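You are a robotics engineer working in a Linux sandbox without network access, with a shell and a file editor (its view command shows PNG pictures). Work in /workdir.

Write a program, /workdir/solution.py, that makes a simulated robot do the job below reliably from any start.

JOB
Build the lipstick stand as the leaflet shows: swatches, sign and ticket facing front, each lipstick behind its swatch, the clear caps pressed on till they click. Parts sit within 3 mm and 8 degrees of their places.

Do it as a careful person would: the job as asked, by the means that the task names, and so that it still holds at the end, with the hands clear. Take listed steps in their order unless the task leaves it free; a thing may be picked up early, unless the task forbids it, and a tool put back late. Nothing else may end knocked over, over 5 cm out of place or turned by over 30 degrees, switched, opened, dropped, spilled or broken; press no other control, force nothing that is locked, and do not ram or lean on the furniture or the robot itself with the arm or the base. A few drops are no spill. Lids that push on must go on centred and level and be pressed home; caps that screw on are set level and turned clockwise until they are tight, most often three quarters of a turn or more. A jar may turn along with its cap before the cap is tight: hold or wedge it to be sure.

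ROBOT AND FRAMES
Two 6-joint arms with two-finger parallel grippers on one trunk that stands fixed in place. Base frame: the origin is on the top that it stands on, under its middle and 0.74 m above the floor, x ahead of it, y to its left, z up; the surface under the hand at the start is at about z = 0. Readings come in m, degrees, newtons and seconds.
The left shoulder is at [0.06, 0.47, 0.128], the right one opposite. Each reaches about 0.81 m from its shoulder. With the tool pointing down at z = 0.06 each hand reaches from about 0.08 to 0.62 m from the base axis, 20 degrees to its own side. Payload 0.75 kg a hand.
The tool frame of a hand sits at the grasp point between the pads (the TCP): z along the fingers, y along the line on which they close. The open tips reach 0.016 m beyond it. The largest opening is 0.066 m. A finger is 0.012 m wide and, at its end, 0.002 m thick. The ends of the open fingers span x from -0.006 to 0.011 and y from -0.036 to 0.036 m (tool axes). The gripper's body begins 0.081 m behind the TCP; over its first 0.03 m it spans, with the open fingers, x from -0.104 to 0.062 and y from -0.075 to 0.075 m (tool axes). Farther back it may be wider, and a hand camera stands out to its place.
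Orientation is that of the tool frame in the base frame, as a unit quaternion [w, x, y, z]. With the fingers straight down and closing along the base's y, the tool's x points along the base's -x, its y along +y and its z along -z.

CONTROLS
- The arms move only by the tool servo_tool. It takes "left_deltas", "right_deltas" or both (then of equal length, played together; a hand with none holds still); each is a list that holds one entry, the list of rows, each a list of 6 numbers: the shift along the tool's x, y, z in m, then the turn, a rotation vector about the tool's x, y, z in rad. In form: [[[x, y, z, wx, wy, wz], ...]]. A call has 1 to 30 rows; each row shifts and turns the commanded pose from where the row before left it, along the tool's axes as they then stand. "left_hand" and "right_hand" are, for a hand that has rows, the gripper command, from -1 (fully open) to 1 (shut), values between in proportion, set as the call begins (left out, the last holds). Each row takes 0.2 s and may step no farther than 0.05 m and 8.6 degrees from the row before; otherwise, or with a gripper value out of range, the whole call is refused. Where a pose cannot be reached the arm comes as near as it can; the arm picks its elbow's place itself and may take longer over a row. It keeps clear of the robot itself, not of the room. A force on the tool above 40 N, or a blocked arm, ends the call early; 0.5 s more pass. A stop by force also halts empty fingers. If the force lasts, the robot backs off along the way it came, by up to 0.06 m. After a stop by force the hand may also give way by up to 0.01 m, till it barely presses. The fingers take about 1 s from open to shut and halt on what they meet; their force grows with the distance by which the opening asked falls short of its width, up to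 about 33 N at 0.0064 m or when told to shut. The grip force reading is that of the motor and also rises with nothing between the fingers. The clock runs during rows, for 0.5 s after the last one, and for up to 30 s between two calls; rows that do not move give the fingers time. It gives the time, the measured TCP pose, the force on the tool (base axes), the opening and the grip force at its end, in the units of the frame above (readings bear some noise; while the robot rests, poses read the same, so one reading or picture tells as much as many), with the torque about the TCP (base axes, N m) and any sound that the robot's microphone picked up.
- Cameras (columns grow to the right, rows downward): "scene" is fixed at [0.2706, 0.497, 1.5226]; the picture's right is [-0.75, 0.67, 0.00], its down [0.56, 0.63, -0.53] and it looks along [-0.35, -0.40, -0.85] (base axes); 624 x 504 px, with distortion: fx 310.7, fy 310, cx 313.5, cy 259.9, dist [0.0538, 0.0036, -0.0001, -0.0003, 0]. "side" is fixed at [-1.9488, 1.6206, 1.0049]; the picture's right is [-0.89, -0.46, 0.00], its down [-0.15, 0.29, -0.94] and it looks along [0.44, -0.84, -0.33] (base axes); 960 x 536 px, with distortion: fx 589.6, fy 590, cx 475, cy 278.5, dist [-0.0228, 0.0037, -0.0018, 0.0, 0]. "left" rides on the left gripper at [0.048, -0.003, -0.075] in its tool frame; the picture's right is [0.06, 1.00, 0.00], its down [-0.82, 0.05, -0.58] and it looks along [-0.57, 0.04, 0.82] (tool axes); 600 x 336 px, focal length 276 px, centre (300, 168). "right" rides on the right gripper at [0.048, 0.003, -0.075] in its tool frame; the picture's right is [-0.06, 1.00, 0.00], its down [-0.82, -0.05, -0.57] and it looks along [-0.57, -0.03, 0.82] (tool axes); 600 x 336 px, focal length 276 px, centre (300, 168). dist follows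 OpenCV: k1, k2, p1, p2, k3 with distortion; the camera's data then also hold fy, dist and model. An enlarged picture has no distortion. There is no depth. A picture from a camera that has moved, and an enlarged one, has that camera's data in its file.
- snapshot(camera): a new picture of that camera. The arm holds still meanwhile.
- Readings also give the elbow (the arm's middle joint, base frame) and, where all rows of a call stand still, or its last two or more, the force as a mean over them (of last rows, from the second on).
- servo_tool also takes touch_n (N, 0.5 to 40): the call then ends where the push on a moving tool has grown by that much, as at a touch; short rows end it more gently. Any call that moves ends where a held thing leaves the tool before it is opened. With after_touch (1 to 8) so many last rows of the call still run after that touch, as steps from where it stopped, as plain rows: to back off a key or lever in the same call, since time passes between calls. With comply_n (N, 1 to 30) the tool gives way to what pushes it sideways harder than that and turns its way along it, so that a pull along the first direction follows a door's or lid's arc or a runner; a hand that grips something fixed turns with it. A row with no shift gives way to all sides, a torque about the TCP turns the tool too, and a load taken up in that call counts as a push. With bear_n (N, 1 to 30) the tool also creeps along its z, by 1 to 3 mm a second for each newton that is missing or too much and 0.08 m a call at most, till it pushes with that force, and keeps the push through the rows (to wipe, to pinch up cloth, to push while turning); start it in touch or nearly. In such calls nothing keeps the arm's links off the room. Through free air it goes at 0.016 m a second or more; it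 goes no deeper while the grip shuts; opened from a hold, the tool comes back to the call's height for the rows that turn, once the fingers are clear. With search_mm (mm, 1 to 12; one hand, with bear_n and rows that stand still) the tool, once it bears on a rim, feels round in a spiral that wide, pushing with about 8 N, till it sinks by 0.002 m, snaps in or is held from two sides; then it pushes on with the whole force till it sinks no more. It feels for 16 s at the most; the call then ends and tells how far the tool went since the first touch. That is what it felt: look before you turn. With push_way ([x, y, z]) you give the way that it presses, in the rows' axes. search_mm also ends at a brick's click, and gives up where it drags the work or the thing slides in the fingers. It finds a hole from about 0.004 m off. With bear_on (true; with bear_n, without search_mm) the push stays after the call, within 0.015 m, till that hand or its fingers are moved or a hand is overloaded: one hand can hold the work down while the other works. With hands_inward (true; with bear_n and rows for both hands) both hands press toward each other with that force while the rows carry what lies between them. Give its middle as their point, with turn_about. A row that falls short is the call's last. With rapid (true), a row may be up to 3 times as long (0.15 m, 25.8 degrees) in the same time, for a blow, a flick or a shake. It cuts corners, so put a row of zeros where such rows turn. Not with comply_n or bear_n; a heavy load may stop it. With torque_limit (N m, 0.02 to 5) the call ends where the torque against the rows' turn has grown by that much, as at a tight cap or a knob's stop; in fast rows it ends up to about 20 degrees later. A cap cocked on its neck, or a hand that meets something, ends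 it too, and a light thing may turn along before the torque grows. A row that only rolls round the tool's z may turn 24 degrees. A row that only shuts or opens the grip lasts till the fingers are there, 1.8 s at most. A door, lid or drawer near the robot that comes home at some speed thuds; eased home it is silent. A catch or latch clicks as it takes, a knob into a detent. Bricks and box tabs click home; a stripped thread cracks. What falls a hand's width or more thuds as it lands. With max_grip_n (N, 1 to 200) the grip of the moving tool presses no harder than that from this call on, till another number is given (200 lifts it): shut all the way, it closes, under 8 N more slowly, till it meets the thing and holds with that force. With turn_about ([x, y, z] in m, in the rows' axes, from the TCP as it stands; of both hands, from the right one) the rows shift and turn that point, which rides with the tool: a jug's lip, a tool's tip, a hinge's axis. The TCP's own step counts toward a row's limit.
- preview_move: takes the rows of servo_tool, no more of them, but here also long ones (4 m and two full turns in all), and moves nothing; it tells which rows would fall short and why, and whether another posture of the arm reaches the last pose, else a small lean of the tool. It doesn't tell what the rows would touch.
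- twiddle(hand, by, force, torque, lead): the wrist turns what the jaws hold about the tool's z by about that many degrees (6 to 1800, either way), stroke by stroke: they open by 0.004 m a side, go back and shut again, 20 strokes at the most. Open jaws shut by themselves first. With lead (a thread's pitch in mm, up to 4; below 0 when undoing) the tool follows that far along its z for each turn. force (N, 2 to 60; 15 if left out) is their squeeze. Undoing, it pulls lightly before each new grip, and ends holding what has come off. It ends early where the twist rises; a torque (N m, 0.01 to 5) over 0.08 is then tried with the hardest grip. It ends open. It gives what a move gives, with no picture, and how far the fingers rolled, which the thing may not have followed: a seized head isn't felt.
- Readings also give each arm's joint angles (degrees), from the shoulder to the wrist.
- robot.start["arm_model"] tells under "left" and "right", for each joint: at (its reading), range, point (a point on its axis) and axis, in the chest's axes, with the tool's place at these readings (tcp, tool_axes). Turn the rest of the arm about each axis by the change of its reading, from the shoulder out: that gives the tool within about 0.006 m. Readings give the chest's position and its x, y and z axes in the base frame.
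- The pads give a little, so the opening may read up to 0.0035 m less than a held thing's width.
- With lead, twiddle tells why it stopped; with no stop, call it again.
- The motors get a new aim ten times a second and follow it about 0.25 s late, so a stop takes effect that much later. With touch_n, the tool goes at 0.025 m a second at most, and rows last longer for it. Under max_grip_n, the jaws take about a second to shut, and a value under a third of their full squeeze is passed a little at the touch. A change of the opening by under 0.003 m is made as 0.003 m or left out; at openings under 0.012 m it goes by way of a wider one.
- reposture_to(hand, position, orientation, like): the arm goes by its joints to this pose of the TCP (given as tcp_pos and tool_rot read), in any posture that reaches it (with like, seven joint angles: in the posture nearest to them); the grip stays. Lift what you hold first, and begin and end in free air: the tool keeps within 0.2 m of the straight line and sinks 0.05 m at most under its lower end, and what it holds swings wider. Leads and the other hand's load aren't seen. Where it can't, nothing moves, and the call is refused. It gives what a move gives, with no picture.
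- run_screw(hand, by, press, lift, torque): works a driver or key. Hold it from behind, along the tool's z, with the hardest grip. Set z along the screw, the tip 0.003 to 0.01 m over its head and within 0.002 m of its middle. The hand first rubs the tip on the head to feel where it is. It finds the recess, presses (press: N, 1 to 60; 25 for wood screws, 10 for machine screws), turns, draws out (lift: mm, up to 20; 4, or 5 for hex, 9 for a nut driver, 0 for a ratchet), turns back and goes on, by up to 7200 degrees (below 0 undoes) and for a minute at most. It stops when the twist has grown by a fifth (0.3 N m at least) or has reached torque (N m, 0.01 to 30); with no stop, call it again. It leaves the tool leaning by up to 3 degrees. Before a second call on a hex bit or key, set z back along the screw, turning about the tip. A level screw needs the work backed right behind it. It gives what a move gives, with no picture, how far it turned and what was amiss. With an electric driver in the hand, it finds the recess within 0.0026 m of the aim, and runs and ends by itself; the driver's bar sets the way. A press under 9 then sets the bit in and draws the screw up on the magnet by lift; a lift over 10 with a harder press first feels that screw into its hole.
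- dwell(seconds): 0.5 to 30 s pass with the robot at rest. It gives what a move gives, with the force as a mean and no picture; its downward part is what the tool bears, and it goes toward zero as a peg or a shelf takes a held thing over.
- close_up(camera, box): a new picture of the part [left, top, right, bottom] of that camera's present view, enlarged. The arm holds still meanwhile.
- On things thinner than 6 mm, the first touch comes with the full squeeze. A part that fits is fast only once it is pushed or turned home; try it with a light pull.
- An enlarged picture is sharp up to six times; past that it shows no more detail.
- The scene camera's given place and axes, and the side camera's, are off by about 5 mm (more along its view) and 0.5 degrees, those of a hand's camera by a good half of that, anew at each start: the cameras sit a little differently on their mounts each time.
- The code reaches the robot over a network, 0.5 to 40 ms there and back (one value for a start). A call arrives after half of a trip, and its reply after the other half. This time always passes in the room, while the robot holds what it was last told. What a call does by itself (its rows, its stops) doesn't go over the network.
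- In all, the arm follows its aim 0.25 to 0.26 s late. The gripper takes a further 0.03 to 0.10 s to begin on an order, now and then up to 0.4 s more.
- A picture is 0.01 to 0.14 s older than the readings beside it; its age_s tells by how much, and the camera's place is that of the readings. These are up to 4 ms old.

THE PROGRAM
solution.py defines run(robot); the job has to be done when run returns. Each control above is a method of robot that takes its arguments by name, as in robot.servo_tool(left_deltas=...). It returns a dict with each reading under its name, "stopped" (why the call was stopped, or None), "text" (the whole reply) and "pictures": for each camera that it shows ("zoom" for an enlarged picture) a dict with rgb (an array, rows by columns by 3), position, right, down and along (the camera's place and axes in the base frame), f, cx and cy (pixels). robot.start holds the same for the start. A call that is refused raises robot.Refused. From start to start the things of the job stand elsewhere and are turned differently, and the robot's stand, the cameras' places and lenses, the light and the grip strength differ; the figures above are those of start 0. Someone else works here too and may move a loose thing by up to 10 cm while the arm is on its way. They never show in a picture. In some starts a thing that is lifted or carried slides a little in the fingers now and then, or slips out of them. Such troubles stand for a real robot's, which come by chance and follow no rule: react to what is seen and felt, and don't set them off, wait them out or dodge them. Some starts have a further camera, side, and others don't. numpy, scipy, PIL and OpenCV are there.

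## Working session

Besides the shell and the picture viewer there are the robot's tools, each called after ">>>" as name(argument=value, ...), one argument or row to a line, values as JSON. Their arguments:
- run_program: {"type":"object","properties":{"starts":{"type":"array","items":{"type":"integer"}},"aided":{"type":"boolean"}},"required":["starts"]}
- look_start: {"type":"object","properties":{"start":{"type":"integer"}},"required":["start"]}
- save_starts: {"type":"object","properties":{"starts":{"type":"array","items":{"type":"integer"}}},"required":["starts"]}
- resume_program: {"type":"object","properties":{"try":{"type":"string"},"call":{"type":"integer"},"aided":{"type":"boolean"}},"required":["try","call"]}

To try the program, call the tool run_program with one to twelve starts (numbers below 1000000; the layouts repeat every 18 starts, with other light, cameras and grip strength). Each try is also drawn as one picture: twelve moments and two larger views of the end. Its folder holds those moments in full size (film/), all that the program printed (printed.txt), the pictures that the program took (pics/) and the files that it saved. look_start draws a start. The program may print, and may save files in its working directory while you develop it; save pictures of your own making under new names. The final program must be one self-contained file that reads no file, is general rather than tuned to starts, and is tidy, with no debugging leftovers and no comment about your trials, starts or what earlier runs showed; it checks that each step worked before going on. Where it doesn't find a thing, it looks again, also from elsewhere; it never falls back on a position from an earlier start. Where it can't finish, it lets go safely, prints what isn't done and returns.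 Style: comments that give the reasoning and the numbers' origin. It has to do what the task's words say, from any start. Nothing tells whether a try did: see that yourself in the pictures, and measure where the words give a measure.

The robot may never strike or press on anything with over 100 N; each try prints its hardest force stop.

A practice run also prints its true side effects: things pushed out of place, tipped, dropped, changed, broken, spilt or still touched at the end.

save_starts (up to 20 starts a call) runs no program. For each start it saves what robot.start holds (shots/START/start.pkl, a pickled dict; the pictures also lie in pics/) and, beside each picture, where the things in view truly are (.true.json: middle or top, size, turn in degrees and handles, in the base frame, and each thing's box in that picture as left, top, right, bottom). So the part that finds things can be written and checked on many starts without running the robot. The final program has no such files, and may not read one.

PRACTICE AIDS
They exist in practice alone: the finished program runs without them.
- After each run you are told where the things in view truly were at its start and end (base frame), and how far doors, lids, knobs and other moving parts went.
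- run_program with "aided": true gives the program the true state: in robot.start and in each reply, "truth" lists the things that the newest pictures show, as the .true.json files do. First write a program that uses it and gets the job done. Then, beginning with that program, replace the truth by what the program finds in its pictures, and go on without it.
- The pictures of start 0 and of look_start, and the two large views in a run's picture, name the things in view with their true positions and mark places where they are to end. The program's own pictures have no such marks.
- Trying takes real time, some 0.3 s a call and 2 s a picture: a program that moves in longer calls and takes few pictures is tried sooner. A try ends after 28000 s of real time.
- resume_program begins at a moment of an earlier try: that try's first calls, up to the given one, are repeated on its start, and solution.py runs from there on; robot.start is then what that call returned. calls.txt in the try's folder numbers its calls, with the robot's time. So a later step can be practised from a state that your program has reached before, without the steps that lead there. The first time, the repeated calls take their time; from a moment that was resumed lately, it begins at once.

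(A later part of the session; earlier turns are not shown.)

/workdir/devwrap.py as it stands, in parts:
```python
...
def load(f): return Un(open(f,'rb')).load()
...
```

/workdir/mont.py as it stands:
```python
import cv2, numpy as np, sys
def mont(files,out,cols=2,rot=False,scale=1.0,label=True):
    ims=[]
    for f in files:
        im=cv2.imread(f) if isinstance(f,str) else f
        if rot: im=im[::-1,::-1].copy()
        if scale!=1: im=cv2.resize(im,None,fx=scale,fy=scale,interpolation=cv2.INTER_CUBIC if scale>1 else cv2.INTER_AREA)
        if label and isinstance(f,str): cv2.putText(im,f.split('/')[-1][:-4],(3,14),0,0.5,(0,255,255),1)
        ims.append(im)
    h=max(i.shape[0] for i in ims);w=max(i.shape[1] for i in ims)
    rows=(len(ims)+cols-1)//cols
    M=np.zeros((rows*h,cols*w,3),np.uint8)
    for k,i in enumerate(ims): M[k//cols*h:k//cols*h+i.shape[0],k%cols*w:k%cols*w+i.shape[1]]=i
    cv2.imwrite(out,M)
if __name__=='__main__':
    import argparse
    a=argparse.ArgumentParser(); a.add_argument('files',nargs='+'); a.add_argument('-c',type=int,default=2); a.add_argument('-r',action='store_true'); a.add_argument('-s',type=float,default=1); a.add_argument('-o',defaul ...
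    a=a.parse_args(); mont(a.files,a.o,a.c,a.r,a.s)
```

```bash
cd /workdir && cat src/g_job.py
```

```text
# ----------------------------------------------------------------------------------------------
# How each kind of part is held and seated
# ----------------------------------------------------------------------------------------------
class Grip:
    """A way to hold a part: the pinched point, the heading of the hand (0 closes along the part's
    y, with the camera toward -x) and a tilt about the closing line that lowers the camera's side."""

    def __init__(self, point, yaw, tilt, width, cost):
        self.tool = pose(np.array(point) * MM, turn(2, yaw) @ turn(1, -tilt) @ DOWN) @ pose(-PINCH)
        self.width, self.cost = width * MM, cost


def grips(points, yaws, tilts, width, best_tilt=0, cost=0.0):
    return [Grip(point, yaw, tilt, width, cost + abs(tilt - best_tilt) / 60 + 0.1 * k)
            for k, point in enumerate(points) for yaw in yaws for tilt in tilts]


class Kind:
    """In millimetres: tips are the points that enter the seat first, gates the heights over the seat
    at which they can catch on a rim, and play how far they may be off. Forces press the part home."""

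    def __init__(self, grips_, tips, gates, play, round_=False, squeeze=200, forces=(3,)):
        self.grips, self.tips, self.squeeze, self.forces = grips_, np.array(tips, float) * MM, squeeze, forces
        self.gates, self.clear, self.play = np.array(gates) * MM, gates[0] * MM, play * MM
        self.spins = pose(R=turn(2, np.arange(0, 360, 15) if round_ else np.zeros(1)))


STEEP, BOTH_ENDS, FOOT = range(-45, 46, 15), [(-PANEL_X, 0, 0), (PANEL_X, 0, 0)], [(0, 0, 0)]
KINDS = {
    PANEL: Kind(grips([(0, 42, 101)], (0, 180), STEEP, 26) + grips([(0, 49, 101)], (90, -90), STEEP, 6, cost=0.2),
                [(0, -40, -14), (0, 40, -14)], [14], 0.45),
    BAR: Kind(grips([(0, 0, 10)], (0, 180), range(-30, 31, 10), 38), BOTH_ENDS, [14.5], 0.85),
    SIGN: Kind(grips([(0, 0, 75)], (0, 180), STEEP, 3), BOTH_ENDS, [30, 20, 10], 0.7),
    LIPSTICK: Kind(grips([(0, 0, 24)], (0,), range(10, 71, 10), 20, 30), FOOT, [16 - HOLE_FLOOR], 1.0, round_=True),
    CAP: Kind(grips([(0, 0, 30)], (0,), range(0, 71, 10), 21, 20), FOOT, [68 - COLLAR, 48 - COLLAR], 0.5,
              round_=True, forces=(4, 8, 12, 16, 20, 24, 28, 32)),
    TICKET: Kind(grips([(0, 0, 31)], (0, 180), STEEP, 3), [(-35, 0, 0), (35, 0, 0)], [TICKET_DEPTH], 0.7),
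    CUP: Kind(grips([(0, 0, 31)], (0,), range(0, 61, 10), 35.6, 20), FOOT, [CUP_DEPTH], 1.0, round_=True),
}
CHAMFER = 0.8 * MM  # every mouth has one, and it draws a part in from that much farther off


class Seat:
    """Where a part belongs: at a point of one host, or between the same points of two."""

    def __init__(self, name, shape, hosts, point, fits=lambda part: True):
        self.name, self.shape, self.hosts, self.point, self.fits = name, shape, hosts, np.array(point) * MM, fits
        self.kind, self.part = KINDS[shape], None

    def pose(self):
        depth = self.kind.gates[-1] * UP  # a host that leans has to be met at its mouth
        mouths = [place(host.pose(), self.point + depth) for host in self.hosts]
        across = mouths[1] - mouths[0] if len(mouths) == 2 else self.hosts[0].pose()[:3, 0]
        return pose(np.mean(mouths, 0) - depth, turn(2, np.degrees(np.arctan2(across[1], across[0]))))

    def error(self, part):
        """Sideways offset, height and lean (degrees) of a part's tips against the seat."""
        M = inv(self.pose()) @ part.pose()
        off = place(M, self.kind.tips) - self.kind.tips
        return norm(off[:, :2], axis=1).max(), off[:, 2].max(), lean(M)

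    def holds(self, part):
        """The job allows 3 mm and 8 degrees."""
        return all(np.less(self.error(part), (3 * MM, 2.5 * MM, 7)))


# ----------------------------------------------------------------------------------------------
# Taking a part and seating it
# ----------------------------------------------------------------------------------------------
LOOK_BACK = 60 * MM  # this far back along the fingers, the camera sees the whole part above their tips
OPEN_TO_TAKE, OPEN_TO_LEAVE, LIFT = 18 * MM, 10 * MM, 35 * MM


def backed(M, distance):
    return M @ pose(-distance * UP)


class Handler(Finder):
    # -- choosing a grip -----------------------------------------------------------------------
    def ease(self, arm, tools, lift, width, ignore):
        """How easily each of a stack of poses is entered along the fingers and left upward."""
        ways = np.stack([tools, backed(tools, 25 * MM), backed(tools, LOOK_BACK), raised(tools, lift)], 1)
        Q = arm.joints_for(ways)
        room, score = joint_room(Q).min(1), np.full(len(tools), -np.inf)
        near = np.flatnonzero(room > 0)
        if len(near):
            gaps, heights = arm.clearance(Q[near, :3].reshape(-1, 6), width, np.zeros((0, 3)), [arm.other, *ignore])
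            gap = np.where(heights > 0, gaps, 0).reshape(-1, 3).min(1)
            fine = 1.5 * np.tanh(room[near] / 15) + 1.5 * np.tanh(gap / (7 * MM)) - np.abs(Q[near, 0, 3]) / 200
            score[near] = np.where(gap > 1.5 * MM, fine, -np.inf)
        return score

    def choose(self, parts, seat):
        """The part, the arm, the grip and the part's spin that are easiest both where it is and at its seat."""
        kind, best = seat.kind, (-np.inf, None)
        for arm, grip in itertools.product(self.arms, kind.grips):
            put = self.ease(arm, seat.pose() @ kind.spins @ grip.tool, kind.clear + 15 * MM,
                            grip.width + OPEN_TO_LEAVE, parts).max()
            for part in parts if put > -np.inf else ():
                take = self.ease(arm, part.pose() @ kind.spins @ grip.tool, LIFT, grip.width + OPEN_TO_TAKE, [])
                score = take.max() + put - grip.cost - 0.5 * self.failures.count((part, grip))
                if score > best[0]:
                    best = (score, (part, arm, grip, kind.spins[take.argmax()]))
        if best[1] is None:
            raise Stuck(f"no hand can take a {parts[0].name} to its place")
        return best[1]

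    # -- taking --------------------------------------------------------------------------------
    def confirm(self, arm, part):
        """Measures a part with that hand's camera."""
        if not self.examine(arm, [part], place(part.pose(), part.shape.corners))[0].passed:
            raise Gone(part)

    def take(self, part, arm, grip, spin):
        kind, tips = KINDS[part.shape], PINCH + np.outer((-0.5, 0.5), (0, grip.width, 0))
        part.hand_to(part.parent, spin)

        def tool():
            return part.pose() @ grip.tool

        arm.claim([tool(), backed(tool(), LOOK_BACK), raised(tool(), LIFT)])
        arm.grip(grip.width + OPEN_TO_TAKE)
        arm.travel(arm.joints_for(backed(tool(), LOOK_BACK)))
        self.confirm(arm, part)
        arm.slide(backed(tool(), 25 * MM))
        arm.settle(arm.joints_for(backed(tool(), 25 * MM)), tips, 1.5 * MM)
        self.confirm(arm, part)
        arm.slide(tool(), pace=6 * MM)
        arm.settle(arm.joints_for(tool()), tips, 0.7 * MM)
        arm.grip(0, max_grip_n=kind.squeeze)
        if not max(-4.5 * MM, -0.7 * grip.width) < arm.width - grip.width < 2 * MM:  # the pads give 3.5 mm
            raise Gone(part)
        part.taken_from = part.pose()
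        part.hand_to(arm)
        part.loosen(spread((0.7, 1, 0.7), 1.2), arm.pose() @ pose(PINCH))
        arm.held, arm.held_width, part.sunk = part, arm.width, -1.0
        arm.slide(raised(arm.pose(), LIFT), free=False, pace=6 * MM)

    def let_go(self, arm, parent):
        """Takes the push off, opens and backs away along the fingers."""
        part, arm.held = arm.held, None
        arm.play_aims([arm.aim_for(arm.q)])
        part.hand_to(parent)
        part.loosen(spread(0.7, 1))
        arm.grip(arm.held_width + OPEN_TO_LEAVE + MM)
        arm.slide(backed(arm.pose(), LOOK_BACK))

    # -- seating -------------------------------------------------------------------------------
    def inspect(self, arm, seat, part):
        """Fits a part and its hosts to a picture of that hand; True if the part was made out."""
        *hosts, fit = self.examine(arm, [*seat.hosts, part], place(part.pose(), part.shape.corners))
        return fit.passed

    def align(self, arm, seat, tried, least):
        """Looks from the holding hand, then at least so often from the other, till part and seat are
        known against each other to a third of what the mouth takes."""
        part, kind = arm.held, seat.kind
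        self.inspect(arm, seat, part)
        for looks in range(3):
            ends = np.split(place(part.pose(), kind.tips), len(seat.hosts))
            doubts = [doubt(self.filter.between(part, host), end) for host, end in zip(seat.hosts, ends)]
            if looks >= least and max(doubts) < (kind.play + CHAMFER) / 3.5:
                break
            host, end = seat.hosts[np.argmax(doubts)], ends[np.argmax(doubts)]
            focus = np.vstack([end + 35 * MM * UP, end - 20 * MM * UP])
            focus = np.vstack([focus + step for step in 20 * MM * np.vstack([np.eye(3)[:2], -np.eye(3)[:2]])])
            if not arm.other.travel_to_any(self.best_views(arm.other, part, host, end, focus, tried)):
                break
            tried.append(arm.other.camera.pose()[:3, 3])
            self.examine(arm.other, [host, part], focus)

    def peck(self, arm, mouth, free):
        """Dips the tips from just over a pose to just under it; False if they land on a rim there."""
        kind = KINDS[arm.held.shape]
        tips = place(arm.held.local, kind.tips)
        tip = tips.mean(0)
        level = place(mouth, tip)[2]
        hover = arm.swung(arm.joints_for(mouth), tip, level + 3 * MM)
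        arm.slide(arm.pose(hover), free, pace=4 * MM)
        arm.settle(hover, tips, 0.5 * kind.play, free)
        for dip in (3.5 * MM, 6 * MM):
            arm.follow(np.linspace(arm.q, arm.swung(arm.q, tip, level - dip), 4)[1:], free=False)
            if place(arm.pose(), tip)[2] < level - 2.2 * MM:
                return True
        arm.follow([arm.swung(arm.q, tip, level + 5 * MM)], free=False, primed=True)
        return False

    def enter(self, arm, tool):
        """Passes the gates one by one; after a miss it tries a little to either side."""
        kind = KINDS[arm.held.shape]
        for gate in kind.gates:
            aside = unit(np.r_[self.rng.standard_normal(2), 0]) * (kind.play + CHAMFER) * 0.7
            if not any(self.peck(arm, pose(side * aside) @ tool(gate), gate == kind.clear) for side in (0, 1, -1)):
                return False
        return True

    def press_home(self, arm, seat, tool):
        """True once the part is down, or a cap has clicked."""
        part, clicks = arm.held, self.clicks
        arm.slide(tool(-MM), free=False, pace=2.5 * MM)
        goal = arm.q
        for newtons in seat.kind.forces:
            if part.shape is CAP and self.clicks > clicks:
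                break
            arm.press(goal, part.local[:3, 3], newtons)
        if part.shape is CAP:
            return self.clicks > clicks
        self.inspect(arm, seat, part)
        return seat.error(part)[1] < 2.5 * MM

    def put(self, arm, seat):
        part, kind = arm.held, seat.kind
        spin = kind.spins[self.ease(arm, seat.pose() @ kind.spins @ inv(part.local), kind.clear + 15 * MM,
                                    arm.width + OPEN_TO_LEAVE, [part]).argmax()]

        def tool(height):
            return raised(seat.pose(), height) @ spin @ inv(part.local)

        if arm.other.width < FULLY_OPEN - 3 * MM:
            arm.other.grip(FULLY_OPEN)
        front = pose(-12 * MM * seat.pose()[:3, 1] * (part.shape is BAR))  # lets the camera see the pegs
        arm.claim([tool(0), tool(kind.clear + 20 * MM)])
        arm.travel(arm.joints_for(front @ tool(kind.clear + 20 * MM)))
        tried = []
        for attempt in range(4):
            arm.slide(front @ tool(kind.clear + 8 * MM))
            self.align(arm, seat, tried, min(attempt, 1))
            arm.claim([tool(0), backed(tool(0), LOOK_BACK)])
            if self.enter(arm, tool) and self.press_home(arm, seat, tool):
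                self.let_go(arm, self.plinth)
                self.inspect(arm, seat, part)
                return
            self.lift_clear(arm, seat)
            sigma, about = self.freedom(part)
            part.loosen(sigma / 3, about)
        raise Stuck(f"the {part.name} doesn't go into its place")

    def lift_clear(self, arm, seat):
        rise = seat.kind.clear + 8 * MM - seat.error(arm.held)[1]
        arm.slide(raised(arm.pose(), np.clip(rise, 5 * MM, 60 * MM)), free=False, pace=5 * MM)


# ----------------------------------------------------------------------------------------------
# The job
# ----------------------------------------------------------------------------------------------
class Builder(Handler):
    def __init__(self, robot):
        super().__init__(robot)
        self.failures, self.done = [], []

    def colours(self, shape):
        """All known parts of a shape, with their colours read."""
        parts = [part for part in self.parts if part.shape is shape]
        for part in parts:
            if part.colours is None:
                self.read(part)
        return parts

    def ranked(self, shape, paler):
        """A test for the paler, or the darker, of the two bars or cups."""
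        def fits(part):
            return part is (max if paler else min)(self.colours(shape), key=lambda one: one.colours.mean())
        return fits

    def matching(self, swatches, number):
        """A test for the lipstick that goes with one of the swatches. Light and shade change the
        brightness more than the hue, and all six are matched together."""
        def fits(part):
            sticks = self.colours(LIPSTICK)
            gap = swatches[:, None] - np.array([stick.colours[0] for stick in sticks])
            rows, columns = linear_sum_assignment(gap.var(-1) + 0.15 * gap.mean(-1) ** 2)
            return (number, sticks.index(part)) in zip(rows, columns)
        return fits

    def seats(self):
        """The leaflet's steps. The back row comes before the front row, which would be in its way."""
        plinth, names = [self.plinth], ("left", "middle", "right")
        for side in (1, -1):
            yield Seat(f"{names[side + 1]} panel", PANEL, plinth, (side * PANEL_X, PANEL_Y, PLINTH_TOP))
        panels = [seat.part for seat in self.done[1::-1]]
        yield Seat("pale bar", BAR, panels, LOW_STEP, self.ranked(BAR, True))
        yield Seat("dark bar", BAR, panels, HIGH_STEP, self.ranked(BAR, False))
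        bars = [seat.part for seat in self.done[3:1:-1]]
        yield Seat("sign", SIGN, panels, NOTCH)
        swatches = np.vstack([bar.colours for bar in bars])
        holes = list(itertools.product(zip(("back", "front"), bars), zip(names, (-HOLE_PITCH, 0, HOLE_PITCH))))
        for k, ((row, bar), (name, x)) in enumerate(holes):
            yield Seat(f"{row} {name} lipstick", LIPSTICK, [bar], (x, 0, HOLE_FLOOR), self.matching(swatches, k))
        for seat in self.done[5:11]:
            yield Seat(f"cap of the {seat.name}", CAP, [seat.part], (0, 0, COLLAR))
        yield Seat("ticket", TICKET, plinth, (0, TICKET_Y, PLINTH_TOP - TICKET_DEPTH))
        for name, side in (("white cup", -1), ("grey cup", 1)):
            yield Seat(name, CUP, plinth, (side * CUP_X, CUP_Y, PLINTH_TOP - CUP_DEPTH), self.ranked(CUP, side < 0))

    def seek(self, part):
        """Looks for a part round its last place; somebody may have moved it by 0.1 m, or it fell."""
        around = part.pose()[:2, 3] + np.array([[-0.13], [0.13]])
        if part in self.parts:
            self.strike_off(part)
        self.take_stock(np.clip(around, *WORK_AREA))

    def fill(self, seat):
        """One try at a seat, going on from wherever the last one ended."""
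        arm = next((arm for arm in self.arms if arm.held), None)
        if arm is None:
            if any(part.shape is seat.shape for part in self.missing) and (seat.shape is not CAP or not self.loose(CAP)):
                self.take_stock(WORK_AREA)
            self.colours(seat.shape)
            parts = [seat.part] if seat.part else list(filter(seat.fits, self.loose(seat.shape)))
            if not parts:
                raise Stuck(f"the {seat.name} is nowhere to be seen")
            part, arm, grip, spin = self.choose(parts, seat)
            self.failures.append((part, grip))
            self.take(part, arm, grip, spin)
            seat.part = part
        self.put(arm, seat)
        if not seat.holds(seat.part):
            raise Stuck(f"the {seat.name} doesn't sit right")

    def recover(self, seat, trouble):
        """Gets the hands into free air and finds out where things are now."""
        lost = trouble.part if isinstance(trouble, Gone) else None
        for arm in self.arms:
            if arm.holds():
                arm.slide(raised(arm.pose(), 25 * MM), free=False, pace=5 * MM)
            elif arm.held:
                lost = arm.held
                self.let_go(arm, None)
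            elif min(arm.clearance(arm.q[None])) < MARGIN:
                arm.grip(max(arm.width, 30 * MM))
                arm.slide(backed(arm.pose(), 40 * MM), free=False)
        if lost is not None:
            seat.part = None if lost is seat.part else seat.part
            self.seek(lost)

    def carry_out(self, seat):
        for tries_left in range(5, -1, -1):
            try:
                self.fill(seat)
                self.done.append(seat)
                return
            except Stuck as trouble:
                print(f"{seat.name}: {trouble}")
                if not tries_left:
                    raise
                self.recover(seat, trouble)

    def withdraw(self):
        """Sets down what a hand still holds, where it was taken from, and parks both arms."""
        for arm in self.arms:
            if arm.holds():
                tool = arm.held.taken_from @ inv(arm.held.local)
                arm.travel(arm.joints_for(raised(tool, LIFT)))
                arm.slide(tool, free=False, pace=4 * MM)
            if arm.held:
                self.let_go(arm, None)
        for arm in self.arms:
            arm.park()


def run(robot):
    builder, doing = Builder(robot), "finding the parts"
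    try:
        builder.survey()
        for seat in builder.seats():
            doing = seat.name
            builder.carry_out(seat)
        print("The stand is built.")
    except Stuck as trouble:
        print(f"Not done: {doing} ({trouble}), nor the leaflet's steps after it.")
    try:
        builder.withdraw()
    except Stuck as trouble:
        print(f"The arms could not withdraw: {trouble}")
```

```bash
cd /workdir && cat x5.py devwrap.py build.py dev.py mo.py; ls runs | tail -20; ls runs/020_start9 | head -20
```

```text
import resource, builtins
SKIP=()
@wrap(Builder,'recover')
def _(old,self,seat,trouble):
    say('TROUBLE',seat.name,trouble); old(self,seat,trouble)
def run(robot):
    D.robot=robot; summary=[]
    try:
        if RESUME: c,_,D.n=load(RESUME)
        else:
            c=Builder(robot); c.survey(); say('SURVEYED missing',[p.name for p in c.missing])
            if c.missing: print('missing',[p.name for p in c.missing])
        for k,seat in enumerate(c.seats()):
            if k<len(c.done): continue
            if k>LAST: break
            save_state(c,k); say('STEP',k,seat.name); D.pecks=''
            try: c.carry_out(seat)
            except Stuck as e:
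                say('FAILED',e); print('FAILED',k,e)
                if k<5 or any(a.held for a in c.arms): raise
                c.done.append(seat)
            finally: summary.append(f'{k}{D.pecks}')
            say('DONE',k,D.pecks)
        save_state(c,99); c.withdraw()
    except Exception: say(traceback.format_exc()); print(traceback.format_exc()[-400:])
    print(' '.join(summary),f'{resource.getrusage(0).ru_maxrss>>10}MB cpu {time.process_time():.0f}')
    finish()
# ---------------- development wrapper ----------------
import pickle, time, os, traceback, sys
np.set_printoptions(suppress=True, linewidth=200, precision=2)
class D: n=0; log=[]; pics=0; t0=time.time(); cell=None; cur=None
def say(*a):
    s=' '.join(str(x) for x in a); D.log.append(f'[{D.n} {getattr(D,"clock",0):.0f}s] {s}')
    if hasattr(D,'robot'): open('live.txt','a').write(D.log[-1]+'\n')
def loud(*a):
    say(*a); print(f'[{D.n}]',*a)
def flush():
    if D.cur is not None:
        pic,fits,n=D.cur; D.cur=None
        im=(255*(pic.rgb/255)**.75).astype('u1')[:,:,::-1].copy()
        c,_=cv2.findContours(pic.fingers,cv2.RETR_LIST,cv2.CHAIN_APPROX_NONE);cv2.drawContours(im,c,-1,(255,128,0),1)
        for name,(u,ag,ol,ok,sup) in fits.items():
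            for p,a,o in zip(u,ag,ol):
                if abs(p).max()<5000: cv2.circle(im,(int(p[0]),int(p[1])),1 if o else 0,((0,255,0) if ok else (0,255,255)) if a else (0,0,255),-1)
        im=im[::-1,::-1].copy()
        cv2.putText(im,f'{n} {pic.tool.hand} '+' '.join(f'{k[:12]}:{v[4]:.2f}' for k,v in fits.items()),(3,14),0,.45,(255,255,0),1)
        cv2.imwrite(f'o{n:04d}.jpg',im,[1,88])
def wrap(cls,name):
    def deco(f):
        old=getattr(cls,name)
        setattr(cls,name,lambda self,*a,**k:f(old,self,*a,**k))
    return deco
@wrap(Cell,'call')
def _(old,self,control,**k):
    flush()
    r=old(self,control,**k); D.n+=1
    D.clock=r.get('clock',getattr(D,'clock',0))
    if r.get('stopped'): say('STOP',r['stopped'])
    for l in r.get('text','').split('\n'):
        if any(w in l.lower() for w in('sound','heard','click','thud','microphone')): say('SOUND',l)
    if 'truth' in r: D.truth=r['truth']
    return r
@wrap(Cell,'picture')
def _(old,self,arm,*a,**k):
    p=old(self,arm,*a,**k); D.cur=(p,{},D.n); D.pics+=1
    if SAVE_PICS:
        D.light=1; dump((self,p),f'p{D.n:04d}.pkl'); D.light=0
    return p
def record(pic,fit,name):
    if D.cur is not None and D.cur[0] is pic and fit.seen:
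        u=pic.project(place(fit.frame.pose(),fit.samples[:,POINT]))
        D.cur[1][name]=(u,getattr(fit,'agrees',np.zeros(len(u),bool)),fit.outline,fit.passed,fit.support)
@wrap(Cell,'fit')
def _(old,self,pic,frame,*a,**k):
    f=old(self,pic,frame,*a,**k); (getattr(D,'tracking',0) or record(pic,f,getattr(frame,'name','fingers')))
    if not getattr(D,'tracking',0) and f.seen: say('  fit',getattr(frame,'name','fingers'),f.passed,f'{f.support:.2f} n={f.outline.sum()} z={norm(f.z):.1f}')
    return f
def mmdeg(s): return s*([1000]*3+[57.3]*3)
@wrap(Cell,'track')
def _(old,self,pic,part,*a,**k):
    M=inv(pic.pose())@part.pose(); D.tracking=1
    f=old(self,pic,part,*a,**k); record(pic,f,f'{part.name}{self.filter.blocks.index(part)}'); D.tracking=0
    if f.passed and f.support>.6:
        J,off,con,mer=f.profiles(max(3,int(f.scale.mean()*.0012))); kk=(mer*np.exp(-.5*(off/off[-1]*1.5)**2)).argmax(1); m=mer[np.arange(len(kk)),kk]
        D.res.append((part.name,part.parent in self.arms,part.parent is pic.tool,f.samples[:,[NUMBER,KIND]].astype('u1'),(off[kk]/f.scale*1000).astype('f2'),m.astype('f2'),f.scale.mean()/1000,D.n))
    say('  track',pic.tool.hand,f'f={pic.f:.0f}',part.name,f.passed,f'{f.support:.2f} n={f.outline.sum()} z={norm(f.z):.1f}',mmdeg(step_of(inv(M)@inv(pic.pose())@part.pose())))
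    return f
@wrap(Arm,'follow')
def _(old,self,postures,*a,**k):
    old(self,postures,*a,**k)
    if getattr(D,'quiet',0): return
    e=mmdeg(step_of(inv(pose(self.pose(postures[-1])[:3,3]))@pose(self.pose()[:3,3])))[:3]
    say(sys._getframe(2).f_code.co_name,self.hand,len(postures),'dq',self.q-postures[-1],'mm',e,'F',self.cell.reply[self.hand+'_contact_force'],f'w={self.width*1000:.1f}')
D.lags=[]; D.res=[]
@wrap(Arm,'learn_lag')
def _(old,self,side,moved):
    D.lags.append((self.hand,inverse(SHOULDER[self.hand],self.command),self.q,side,moved,self.held is not None,D.n)); old(self,side,moved)
@wrap(Arm,'settle')
def _(old,self,goal,points,tol,*a):
    n=D.n; D.quiet=1
    try: old(self,goal,points,tol,*a)
    finally: D.quiet=0
    say('settle',self.hand,D.n-n,'calls',((place(self.pose(),points)-place(self.pose(goal),points))*1000).ravel())
@wrap(Arm,'press')
def _(old,self,goal,point,N):
    old(self,goal,point,N); say('press',N,'dq',self.q-goal,'mm',(place(self.pose(),point)-place(self.pose(goal),point))*1000,'F',self.cell.reply[self.hand+'_contact_force'],f'w={self.width*1000:.1f}')
@wrap(Handler,'peck')
def _(old,self,arm,mouth,free):
    r=old(self,arm,mouth,free); say('PECK',r); D.pecks=getattr(D,'pecks','')+'+-'[not r]; return r
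@wrap(Handler,'press_home')
def _(old,self,*a):
    r=old(self,*a); say('HOME',r); D.pecks=getattr(D,'pecks','')+'Hh'[not r]; return r
@wrap(Finder,'try_at')
def _(old,self,part,M,pics):
    D.vs=[]; D.tracking=1; r=old(self,part,M,pics); D.tracking=0
    say('try_at',part.name,r,M[:2,3]*1000,f'{heading(M):.0f} lean {lean(M):.0f}',np.array(D.vs),len(part.pictures))
    if r and lean(M)>45: loud('LYING',part.name,M[:2,3]*1000)
    return r
@wrap(Finder,'verify')
def _(old,self,*a):
    v=old(self,*a); getattr(D,'vs',[]).append(v); return v
@wrap(Finder,'read')
def _(old,self,part):
    h=heading(part.pose()); old(self,part); say('read',part.name,part.colours.ravel(),f'{h:.0f}->{heading(part.pose()):.0f}')
@wrap(Finder,'strike_off')
def _(old,self,part):
    say('strike_off',part.name,part.pose()[:3,3]*1000); old(self,part)
Seat.__getstate__=lambda self:{**vars(self),'fits':None}
Part.__getstate__=lambda self:{**vars(self),'pictures':[]} if getattr(D,'light',0) else vars(self)
Picture.__getstate__=lambda self:{**vars(self),'rgb':self.rgb.astype('u1')}
Picture.__setstate__=lambda self,d:vars(self).update(d,rgb=d['rgb'].astype('f4'))
Grip.__reduce__=lambda self:(int,(0,))
@wrap(Cell,'best_views')
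def _(old,self,arm,part,host,pts,*a):
    t=time.time(); Q=old(self,arm,part,host,pts,*a); say('best_views',len(Q),f'doubt {doubt(self.filter.between(part,host),pts)*1000:.2f} t={time.time()-t:.1f}'); return Q
@wrap(Arm,'route')
def _(old,self,goal):
    t=time.time(); r=old(self,goal)
    if r is None or time.time()-t>1.5: say('route',self.hand,r is not None,f't={time.time()-t:.1f}',np.array(self.clearance(np.array([self.q,goal])))[:,:].ravel()*1000)
    return r
@wrap(Arm,'grip')
def _(old,self,w,**k):
    old(self,w,**k); say('grip',self.hand,f'{w*1000:.1f} -> {self.width*1000:.1f}',self.cell.reply[self.hand+'_grip_force'])
@wrap(Seat,'error')
def _(old,self,part):
    e=old(self,part); say('seat error',part.name,f'{e[0]*1000:.2f} {e[1]*1000:.2f} {e[2]:.1f}'); return e
@wrap(Handler,'choose')
def _(old,self,*a,**k):
    t=time.time(); r=old(self,*a,**k)
    say('choose',r[0].name,r[0].pose()[:3,3]*1000,r[1].hand,'toolz',r[2].tool[:3,2],'toolx',r[2].tool[:3,0],f'w={r[2].width*1000:.0f} spin {heading(r[3]):.0f} t={time.time()-t:.1f}'); return r
NAMED={k:v for k,v in list(globals().items()) if isinstance(v,(Shape,type)) and getattr(v,'__module__',None)==__name__}
NAMED.update({'stock_'+v.name:v for v in STOCK}); NAMED.update({'kind_'+v.name:KINDS[v.shape] for v in STOCK[1:]})
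IDS={id(v):k for k,v in NAMED.items()}
class Pk(pickle.Pickler):
    def persistent_id(self,o): return 'robot' if o is getattr(D,'robot',D) else IDS.get(id(o))
class Un(pickle.Unpickler):
    def persistent_load(self,k): return getattr(D,'robot',None) if k=='robot' else NAMED[k]
def dump(o,f):
    with open(f,'wb') as h: Pk(h).dump(o)
def load(f): return Un(open(f,'rb')).load()
def save_state(cell,tag): dump((cell,tag,D.n),f'state_{D.n:04d}.pkl')
def finish():
    flush(); pickle.dump(D.lags,open('lags.pkl','wb')); pickle.dump(D.res,open('res.pkl','wb')); open('log.txt','w').write('\n'.join(D.log)+'\n'); print('calls',D.n,'pics',D.pics,f'{time.time()-D.t0:.0f}s')
SAVE_PICS=False; RESUME=None; LAST=99; FIRST=0
"""build.py final | build.py X.py [VAR=value ...]  -> solution.py"""
import sys,glob
src='\n'.join(open(f).read().rstrip('\n')+'\n\n' for f in sorted(glob.glob('/workdir/src/*.py'))).rstrip('\n')+'\n'
if sys.argv[1]!='final':
    src+='\n'+open('/workdir/devwrap.py').read()+'\n'+open(sys.argv[1]).read()+'\n'+'\n'.join(sys.argv[2:])+'\n'
compile(src,'solution.py','exec')
open('/workdir/solution.py','w').write(src)
import sys,glob,json
__name__='<run_path>'
exec('\n'.join(open(f).read() for f in sorted(glob.glob('/workdir/src/*.py')))+open('/workdir/devwrap.py').read())
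from tools import truth,q2R
from mont import mont
import sys,glob
from mont import mont
d=sorted(glob.glob(f'/workdir/runs/{int(sys.argv[1].split("_")[0]):03d}_start'+(sys.argv[1].split('_')[1] if '_' in sys.argv[1] else '*')))[0]
fs=[]
for a in sys.argv[2:]:
    lo,hi=(a.split('-')+[a])[:2]
    fs+=[f for f in sorted(glob.glob(d+'/o*.jpg')) if int(lo)<=int(f[-8:-4])<=int(hi)]
import cv2
mont([cv2.imread(f) for f in fs],'/workdir/tmp/m.png',2 if len(fs)<=4 else 3,scale=1 if len(fs)<=4 else .85)
012_start0
013_start0
014_start0
015_start0
016_start0
017_start0
018_start0
018_start1
019_start0
019_start1
019_start2
019_start3
019_start4
019_start5
020_start10
020_start11
020_start6
020_start7
020_start8
020_start9
calls.txt
film
film.png
lags.pkl
live.txt
log.txt
o0005.jpg
o0007.jpg
o0010.jpg
o0012.jpg
o0014.jpg
o0016.jpg
o0018.jpg
o0022.jpg
o0024.jpg
o0026.jpg
o0030.jpg
o0032.jpg
o0034.jpg
o0037.jpg
```

```bash
cd /workdir && cat runs/020_start6/log.txt | head -30; head -8 runs/020_start6/calls.txt | cut -c1-600; grep -h LYING runs/020_*/log.txt; df -h /workdir | tail -1; python - <<'E'
import pickle
for s in range(18):
    d=pickle.load(open(f'shots/{s}/start.pkl','rb'))
    print(s,d['left_tcp_pos'],d['left_joint angles'],d['right_tcp_pos'],d['right_joint angles'])
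E
```

```text
[3 9s] STOP stopped in row 30 (left hand): the arm was blocked; the commanded pose is now the measured one
[3 9s] Traceback (most recent call last):
  File "solution.py", line 2044, in run
    c=Builder(robot); c.survey(); say('SURVEYED missing',[p.name for p in c.missing])
                      ~~~~~~~~^^
  File "solution.py", line 1462, in survey
    arm.park()
    ~~~~~~~~^^
  File "solution.py", line 1019, in park
    self.travel(goal)
    ~~~~~~~~~~~^^^^^^
  File "solution.py", line 999, in travel
    self.follow_chain(chain)
    ~~~~~~~~~~~~~~~~~^^^^^^^
  File "solution.py", line 1014, in follow_chain
    self.follow(postures)
    ~~~~~~~~~~~^^^^^^^^^^
  File "solution.py", line 1919, in <lambda>
    setattr(cls,name,lambda self,*a,**k:f(old,self,*a,**k))
                                        ~^^^^^^^^^^^^^^^^^
  File "solution.py", line 1958, in _
    old(self,postures,*a,**k)
    ~~~^^^^^^^^^^^^^^^^^^^^^^
  File "solution.py", line 976, in follow
    self.play_aims(aims)
    ~~~~~~~~~~~~~~^^^^^^
  File "solution.py", line 962, in play_aims
    raise Stuck(f"the {self.hand} arm was stopped: {reply['stopped']}")
<run_path>.Stuck: the left arm was stopped: stopped in row 30 (left hand): the arm was blocked; the commanded pose is now the measured one

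1 0.9 s reposture_to
2 1.6 s reposture_to
3 8.7 s servo_tool
/dev/vda        252G  5.6G   76G   7% /
0 [0.2882, -0.006, 0.2143] [64.4, 45.5, 0.0, 21.2, 0.0, 114.3, 64.1] [0.3136, -0.2765, 0.3074] [37.3, -5.4, 0.0, 80.9, 0.0, 105.3, 37.2]
1 [0.3963, 0.4706, 0.2699] [-0.1, -3.4, 0.0, 86.0, 0.0, 98.2, -0.1] [0.3522, -0.4551, 0.2755] [3.0, -11.6, 0.0, 93.6, -0.2, 98.8, 2.9]
2 [0.3952, 0.4712, 0.2031] [-0.2, -3.8, 0.0, 99.3, -0.1, 85.4, -0.2] [0.2817, -0.3657, 0.3384] [25.2, -17.4, 0.0, 86.7, 0.0, 111.5, 25.2]
3 [0.3516, 0.0252, 0.2173] [56.8, 48.6, 0.0, 14.6, 0.0, 116.9, 56.3] [0.3192, -0.3313, 0.2979] [28.2, -10.6, 0.0, 88.3, -0.1, 103.1, 28.2]
4 [0.2884, 0.0129, 0.2148] [63.5, 36.2, 0.0, 38.4, 0.0, 106.4, 63.2] [0.3059, -0.2858, 0.2648] [36.9, -9.0, 0.0, 93.1, -0.1, 96.9, 36.8]
5 [0.2877, -0.0011, 0.2143] [64.2, 42.1, 0.0, 27.8, 0.1, 111.2, 63.9] [0.2928, -0.4374, 0.2384] [8.1, -23.0, 0.0, 110.9, -0.2, 92.8, 8.0]
6 [0.2891, -0.0119, 0.1992] [64.6, 53.0, 0.0, 9.6, 0.0, 119.7, 64.3] [0.2661, -0.3233, 0.3415] [35.5, -15.8, 0.0, 84.6, 0.0, 112.0, 35.4]
7 [0.3952, 0.4694, 0.2324] [0.2, -4.0, 0.0, 93.8, -0.2, 91.1, 0.1] [0.2887, -0.3519, 0.2381] [27.3, -18.8, 0.0, 107.5, 0.0, 92.0, 27.1]
8 [0.2875, 0.0045, 0.2143] [63.9, 39.2, 0.0, 33.1, 0.0, 108.7, 63.5] [0.2921, -0.2994, 0.3005] [36.3, -11.6, 0.0, 88.8, 0.0, 103.6, 36.2]
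9 [0.3964, 0.4697, 0.2786] [0.2, -3.1, 0.0, 84.0, -0.2, 100.0, 0.1] [0.2918, -0.4364, 0.2832] [8.4, -22.2, 0.0, 101.7, -0.1, 101.2, 8.3]
10 [0.2888, -0.0054, 0.2176] [64.3, 44.1, 0.0, 23.3, 0.0, 112.8, 64.0] [0.3106, -0.4304, 0.347] [9.1, -15.3, 0.0, 83.1, -0.1, 113.0, 9.1]
11 [0.3959, 0.4696, 0.2525] [0.2, -3.8, 0.0, 89.8, -0.2, 94.9, 0.1] [0.2779, -0.4323, 0.2576] [10.0, -25.5, 0.0, 109.2, -0.2, 96.8, 9.9]
12 [0.2881, -0.0055, 0.2142] [64.4, 45.3, 0.0, 21.7, 0.1, 114.1, 64.1] [0.3154, -0.4121, 0.3253] [12.7, -15.2, 0.0, 87.4, 0.1, 108.6, 12.6]
13 [0.288, 0.0146, 0.2142] [63.4, 35.5, 0.0, 39.8, 0.0, 105.7, 63.1] [0.2977, -0.3699, 0.2568] [22.9, -18.4, 0.0, 103.5, -0.1, 95.7, 22.9]
14 [0.3478, 0.0527, 0.2145] [55.4, 34.7, 0.0, 41.2, 0.0, 105.2, 55.0] [0.3325, -0.2524, 0.2374] [38.6, -1.5, 0.0, 90.0, 0.0, 92.3, 38.4]
15 [0.396, 0.4708, 0.2713] [-0.2, -3.3, 0.0, 85.7, 0.1, 98.6, -0.2] [0.4003, -0.4001, 0.2774] [11.6, -1.0, 0.0, 81.7, 0.0, 100.1, 11.6]
16 [0.2886, -0.0074, 0.2139] [64.4, 47.0, 0.0, 18.5, 0.0, 115.7, 64.1] [0.3954, -0.4706, 0.2098] [-0.1, -3.9, 0.0, 98.1, 0.0, 86.7, -0.2]
17 [0.3952, 0.4708, 0.2027] [-0.2, -3.8, 0.0, 99.3, 0.1, 85.3, -0.2] [0.2843, -0.37, 0.3054] [24.0, -19.2, 0.0, 94.9, 0.0, 105.1, 24.0]
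```

View /workdir/runs/020_start6/film.png

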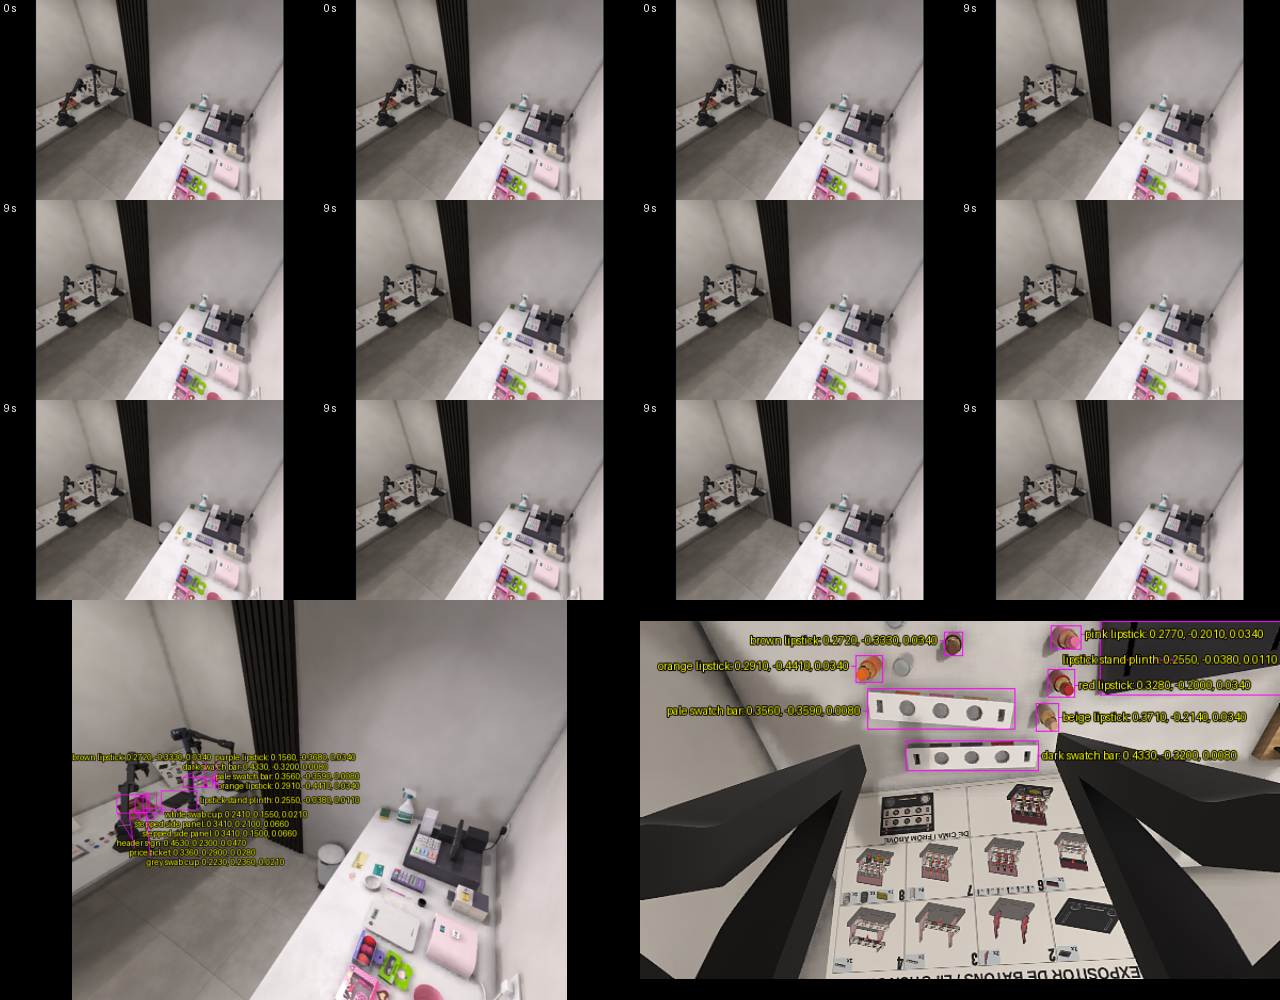

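```bash
cd /workdir && for s in 7 8 9 10 11; do echo == $s; grep -E "STEP|TROUBLE|DONE|STOP|SOUND|FAILED" runs/020_start$s/log.txt | awk '/STEP 12/{exit} {print}' | grep -v "STEP" | cut -c1-170; done
```

```text
== 7
[96 233s] DONE 0 +H
[115 269s] TROUBLE left panel the right arm finds no free way
[121 274s] TROUBLE left panel the right arm finds no free way
[177 322s] DONE 1 --+H
[215 386s] DONE 2 +H
[246 450s] DONE 3 +H
[298 536s] DONE 4 ++-+H
[332 580s] TROUBLE back left lipstick the back left lipstick doesn't sit right
[363 610s] TROUBLE back left lipstick the back left lipstick doesn't sit right
[390 637s] TROUBLE back left lipstick the back left lipstick doesn't sit right
[412 658s] TROUBLE back left lipstick the back left lipstick doesn't sit right
[446 704s] DONE 5 +H+H+H+H+H
[469 742s] DONE 6 +H
[493 774s] DONE 7 +H
[529 820s] TROUBLE front left lipstick the front left lipstick doesn't sit right
[582 883s] DONE 8 +H---+H
[607 926s] DONE 9 +H
[670 1030s] DONE 10 -----+H
[688 1071s] TROUBLE cap of the back left lipstick the left arm finds no free way
[711 1108s] SOUND heard: snap
[828 1303s] TROUBLE cap of the back left lipstick the cap doesn't go into its place
[974 1523s] TROUBLE cap of the back left lipstick the cap doesn't go into its place
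[1097 1701s] STOP stopped in row 5 (right hand): the force on the tool passed its limit at 46 N (the readings are from after the stop) (hand on the other arm); the comman
[1097 1701s] TROUBLE cap of the back left lipstick the right arm was stopped: stopped in row 5 (right hand): the force on the tool passed its limit at 46 N (the readings 
[1115 1730s] STOP stopped in row 10 (right hand): the force on the tool passed its limit at 76 N (the readings are from after the stop); the commanded pose is now the mea
[1115 1730s] TROUBLE cap of the back left lipstick the right arm was stopped: stopped in row 10 (right hand): the force on the tool passed its limit at 76 N (the readings
[1168 1839s] STOP stopped in row 25 (left hand): the force on the tool passed its limit at 49 N (the readings are from after the stop); the commanded pose is now the meas
[1168 1839s] FAILED the left arm was stopped: stopped in row 25 (left hand): the force on the tool passed its limit at 49 N (the readings are from after the stop); the co
== 8
[92 223s] DONE 0 +H
[124 268s] DONE 1 +H
[252 447s] DONE 2 --+h+h-+h+H
[286 505s] DONE 3 +H
[450 747s] DONE 4 ++---++-+h+---+++H
[496 836s] DONE 5 +h+H
[518 868s] DONE 6 +H
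[543 901s] DONE 7 +H
[596 984s] DONE 8 ---+H
[632 1024s] DONE 9 --+H
[653 1047s] TROUBLE front right lipstick the lipstick isn't where it was
[698 1109s] TROUBLE front right lipstick the lipstick isn't where it was
[717 1154s] TROUBLE front right lipstick the lipstick isn't where it was
[766 1216s] TROUBLE front right lipstick the lipstick isn't where it was
[777 1227s] STOP stopped in row 8 (right hand): the force on the tool passed its limit at 40 N (the readings are from after the stop); the commanded pose is now the measu
[777 1227s] FAILED the right arm was stopped: stopped in row 8 (right hand): the force on the tool passed its limit at 40 N (the readings are from after the stop); the co
[777 1227s] DONE 10 
[817 1293s] SOUND heard: snap
[904 1420s] TROUBLE cap of the back left lipstick the cap doesn't go into its place
[1031 1614s] TROUBLE cap of the back left lipstick the cap doesn't go into its place
[1145 1804s] TROUBLE cap of the back left lipstick the cap doesn't go into its place
[1289 2032s] TROUBLE cap of the back left lipstick the cap doesn't go into its place
[1427 2244s] TROUBLE cap of the back left lipstick the cap doesn't go into its place
[1572 2453s] STOP stopped in row 2 (left hand): the force on the tool passed its limit at 44 N (the readings are from after the stop); the commanded pose is now the measu
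[1572 2453s] FAILED the left arm was stopped: stopped in row 2 (left hand): the force on the tool passed its limit at 44 N (the readings are from after the stop); the com
== 9
[92 211s] DONE 0 +H
[127 255s] DONE 1 +H
[170 324s] DONE 2 +H
[210 374s] DONE 3 +H
[264 463s] TROUBLE sign the sign doesn't sit right
[311 540s] DONE 4 +++H+++H
[344 593s] DONE 5 +H
[371 629s] DONE 6 +H
[398 664s] DONE 7 -+H
[424 696s] TROUBLE front left lipstick the front left lipstick doesn't sit right
[491 773s] DONE 8 +H----+H
[521 820s] DONE 9 +H
[558 869s] DONE 10 --+H
[617 949s] SOUND heard: snap
[726 1103s] TROUBLE cap of the back left lipstick the cap doesn't go into its place
[783 1220s] STOP stopped in row 11 (right hand): the arm was blocked (upper arm on something outside); the commanded pose is now the measured one
[783 1220s] TROUBLE cap of the back left lipstick the right arm was stopped: stopped in row 11 (right hand): the arm was blocked (upper arm on something outside); the com
[927 1452s] TROUBLE cap of the back left lipstick the cap doesn't go into its place
[1005 1550s] STOP stopped in row 3 (left hand): the force on the tool passed its limit at 40 N (the readings are from after the stop); the commanded pose is now the measu
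[1005 1550s] TROUBLE cap of the back left lipstick the left arm was stopped: stopped in row 3 (left hand): the force on the tool passed its limit at 40 N (the readings ar
[1153 1777s] TROUBLE cap of the back left lipstick the cap doesn't go into its place
[1306 2000s] FAILED the cap doesn't go into its place
== 10
[87 218s] DONE 0 +H
[123 262s] DONE 1 +H
[161 320s] DONE 2 +H
[241 470s] DONE 3 --+h+H
[291 548s] DONE 4 +++H
[315 584s] DONE 5 +H
[338 620s] DONE 6 +H
[384 679s] TROUBLE back right lipstick the back right lipstick doesn't sit right
[411 717s] DONE 7 ---+H+H
[437 762s] DONE 8 +H
[467 805s] DONE 9 +H
[505 853s] DONE 10 --+H
[545 907s] SOUND heard: snap
[668 1090s] STOP stopped in row 2 (right hand): the force on the tool passed its limit at 40 N (the readings are from after the stop); the commanded pose is now the measu
[668 1090s] TROUBLE cap of the back left lipstick the right arm was stopped: stopped in row 2 (right hand): the force on the tool passed its limit at 40 N (the readings a
[684 1124s] STOP stopped in row 8 (right hand): the force on the tool passed its limit at 63 N (the readings are from after the stop); the commanded pose is now the measu
[684 1124s] SOUND heard: pop
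[684 1124s] TROUBLE cap of the back left lipstick the right arm was stopped: stopped in row 8 (right hand): the force on the tool passed its limit at 63 N (the readings a
[701 1160s] STOP stopped in row 1 (right hand): the force on the tool passed its limit at 40 N (the readings are from after the stop); the commanded pose is now the measu
[701 1160s] TROUBLE cap of the back left lipstick the right arm was stopped: stopped in row 1 (right hand): the force on the tool passed its limit at 40 N (the readings a
[713 1188s] STOP stopped in row 15 (left hand): the force on the tool passed its limit at 48 N (the readings are from after the stop); the commanded pose is now the measu
[713 1188s] TROUBLE cap of the back left lipstick the left arm was stopped: stopped in row 15 (left hand): the force on the tool passed its limit at 48 N (the readings ar
[741 1239s] STOP stopped in row 9 (right hand): the arm was blocked (upper arm on something outside); the commanded pose is now the measured one
[741 1239s] TROUBLE cap of the back left lipstick the right arm was stopped: stopped in row 9 (right hand): the arm was blocked (upper arm on something outside); the comm
[905 1458s] FAILED the cap doesn't go into its place
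== 11
[66 185s] STOP stopped in row 7 (left hand): the held thing left the tool; the commanded pose is now the measured one
[66 185s] TROUBLE right panel the left arm was stopped: stopped in row 7 (left hand): the held thing left the tool; the commanded pose is now the measured one
[127 290s] DONE 0 -+H
[165 334s] DONE 1 +H
[206 418s] DONE 2 +H
[247 482s] DONE 3 +H
[281 524s] TROUBLE sign the sign isn't where it was
[297 542s] STOP stopped in row 5 (left hand): the force on the tool passed its limit at 102 N (the readings are from after the stop); the commanded pose is now the measur
[297 542s] FAILED the left arm was stopped: stopped in row 5 (left hand): the force on the tool passed its limit at 102 N (the readings are from after the stop); the comm
    say('TROUBLE',seat.name,trouble); old(self,seat,trouble)
```

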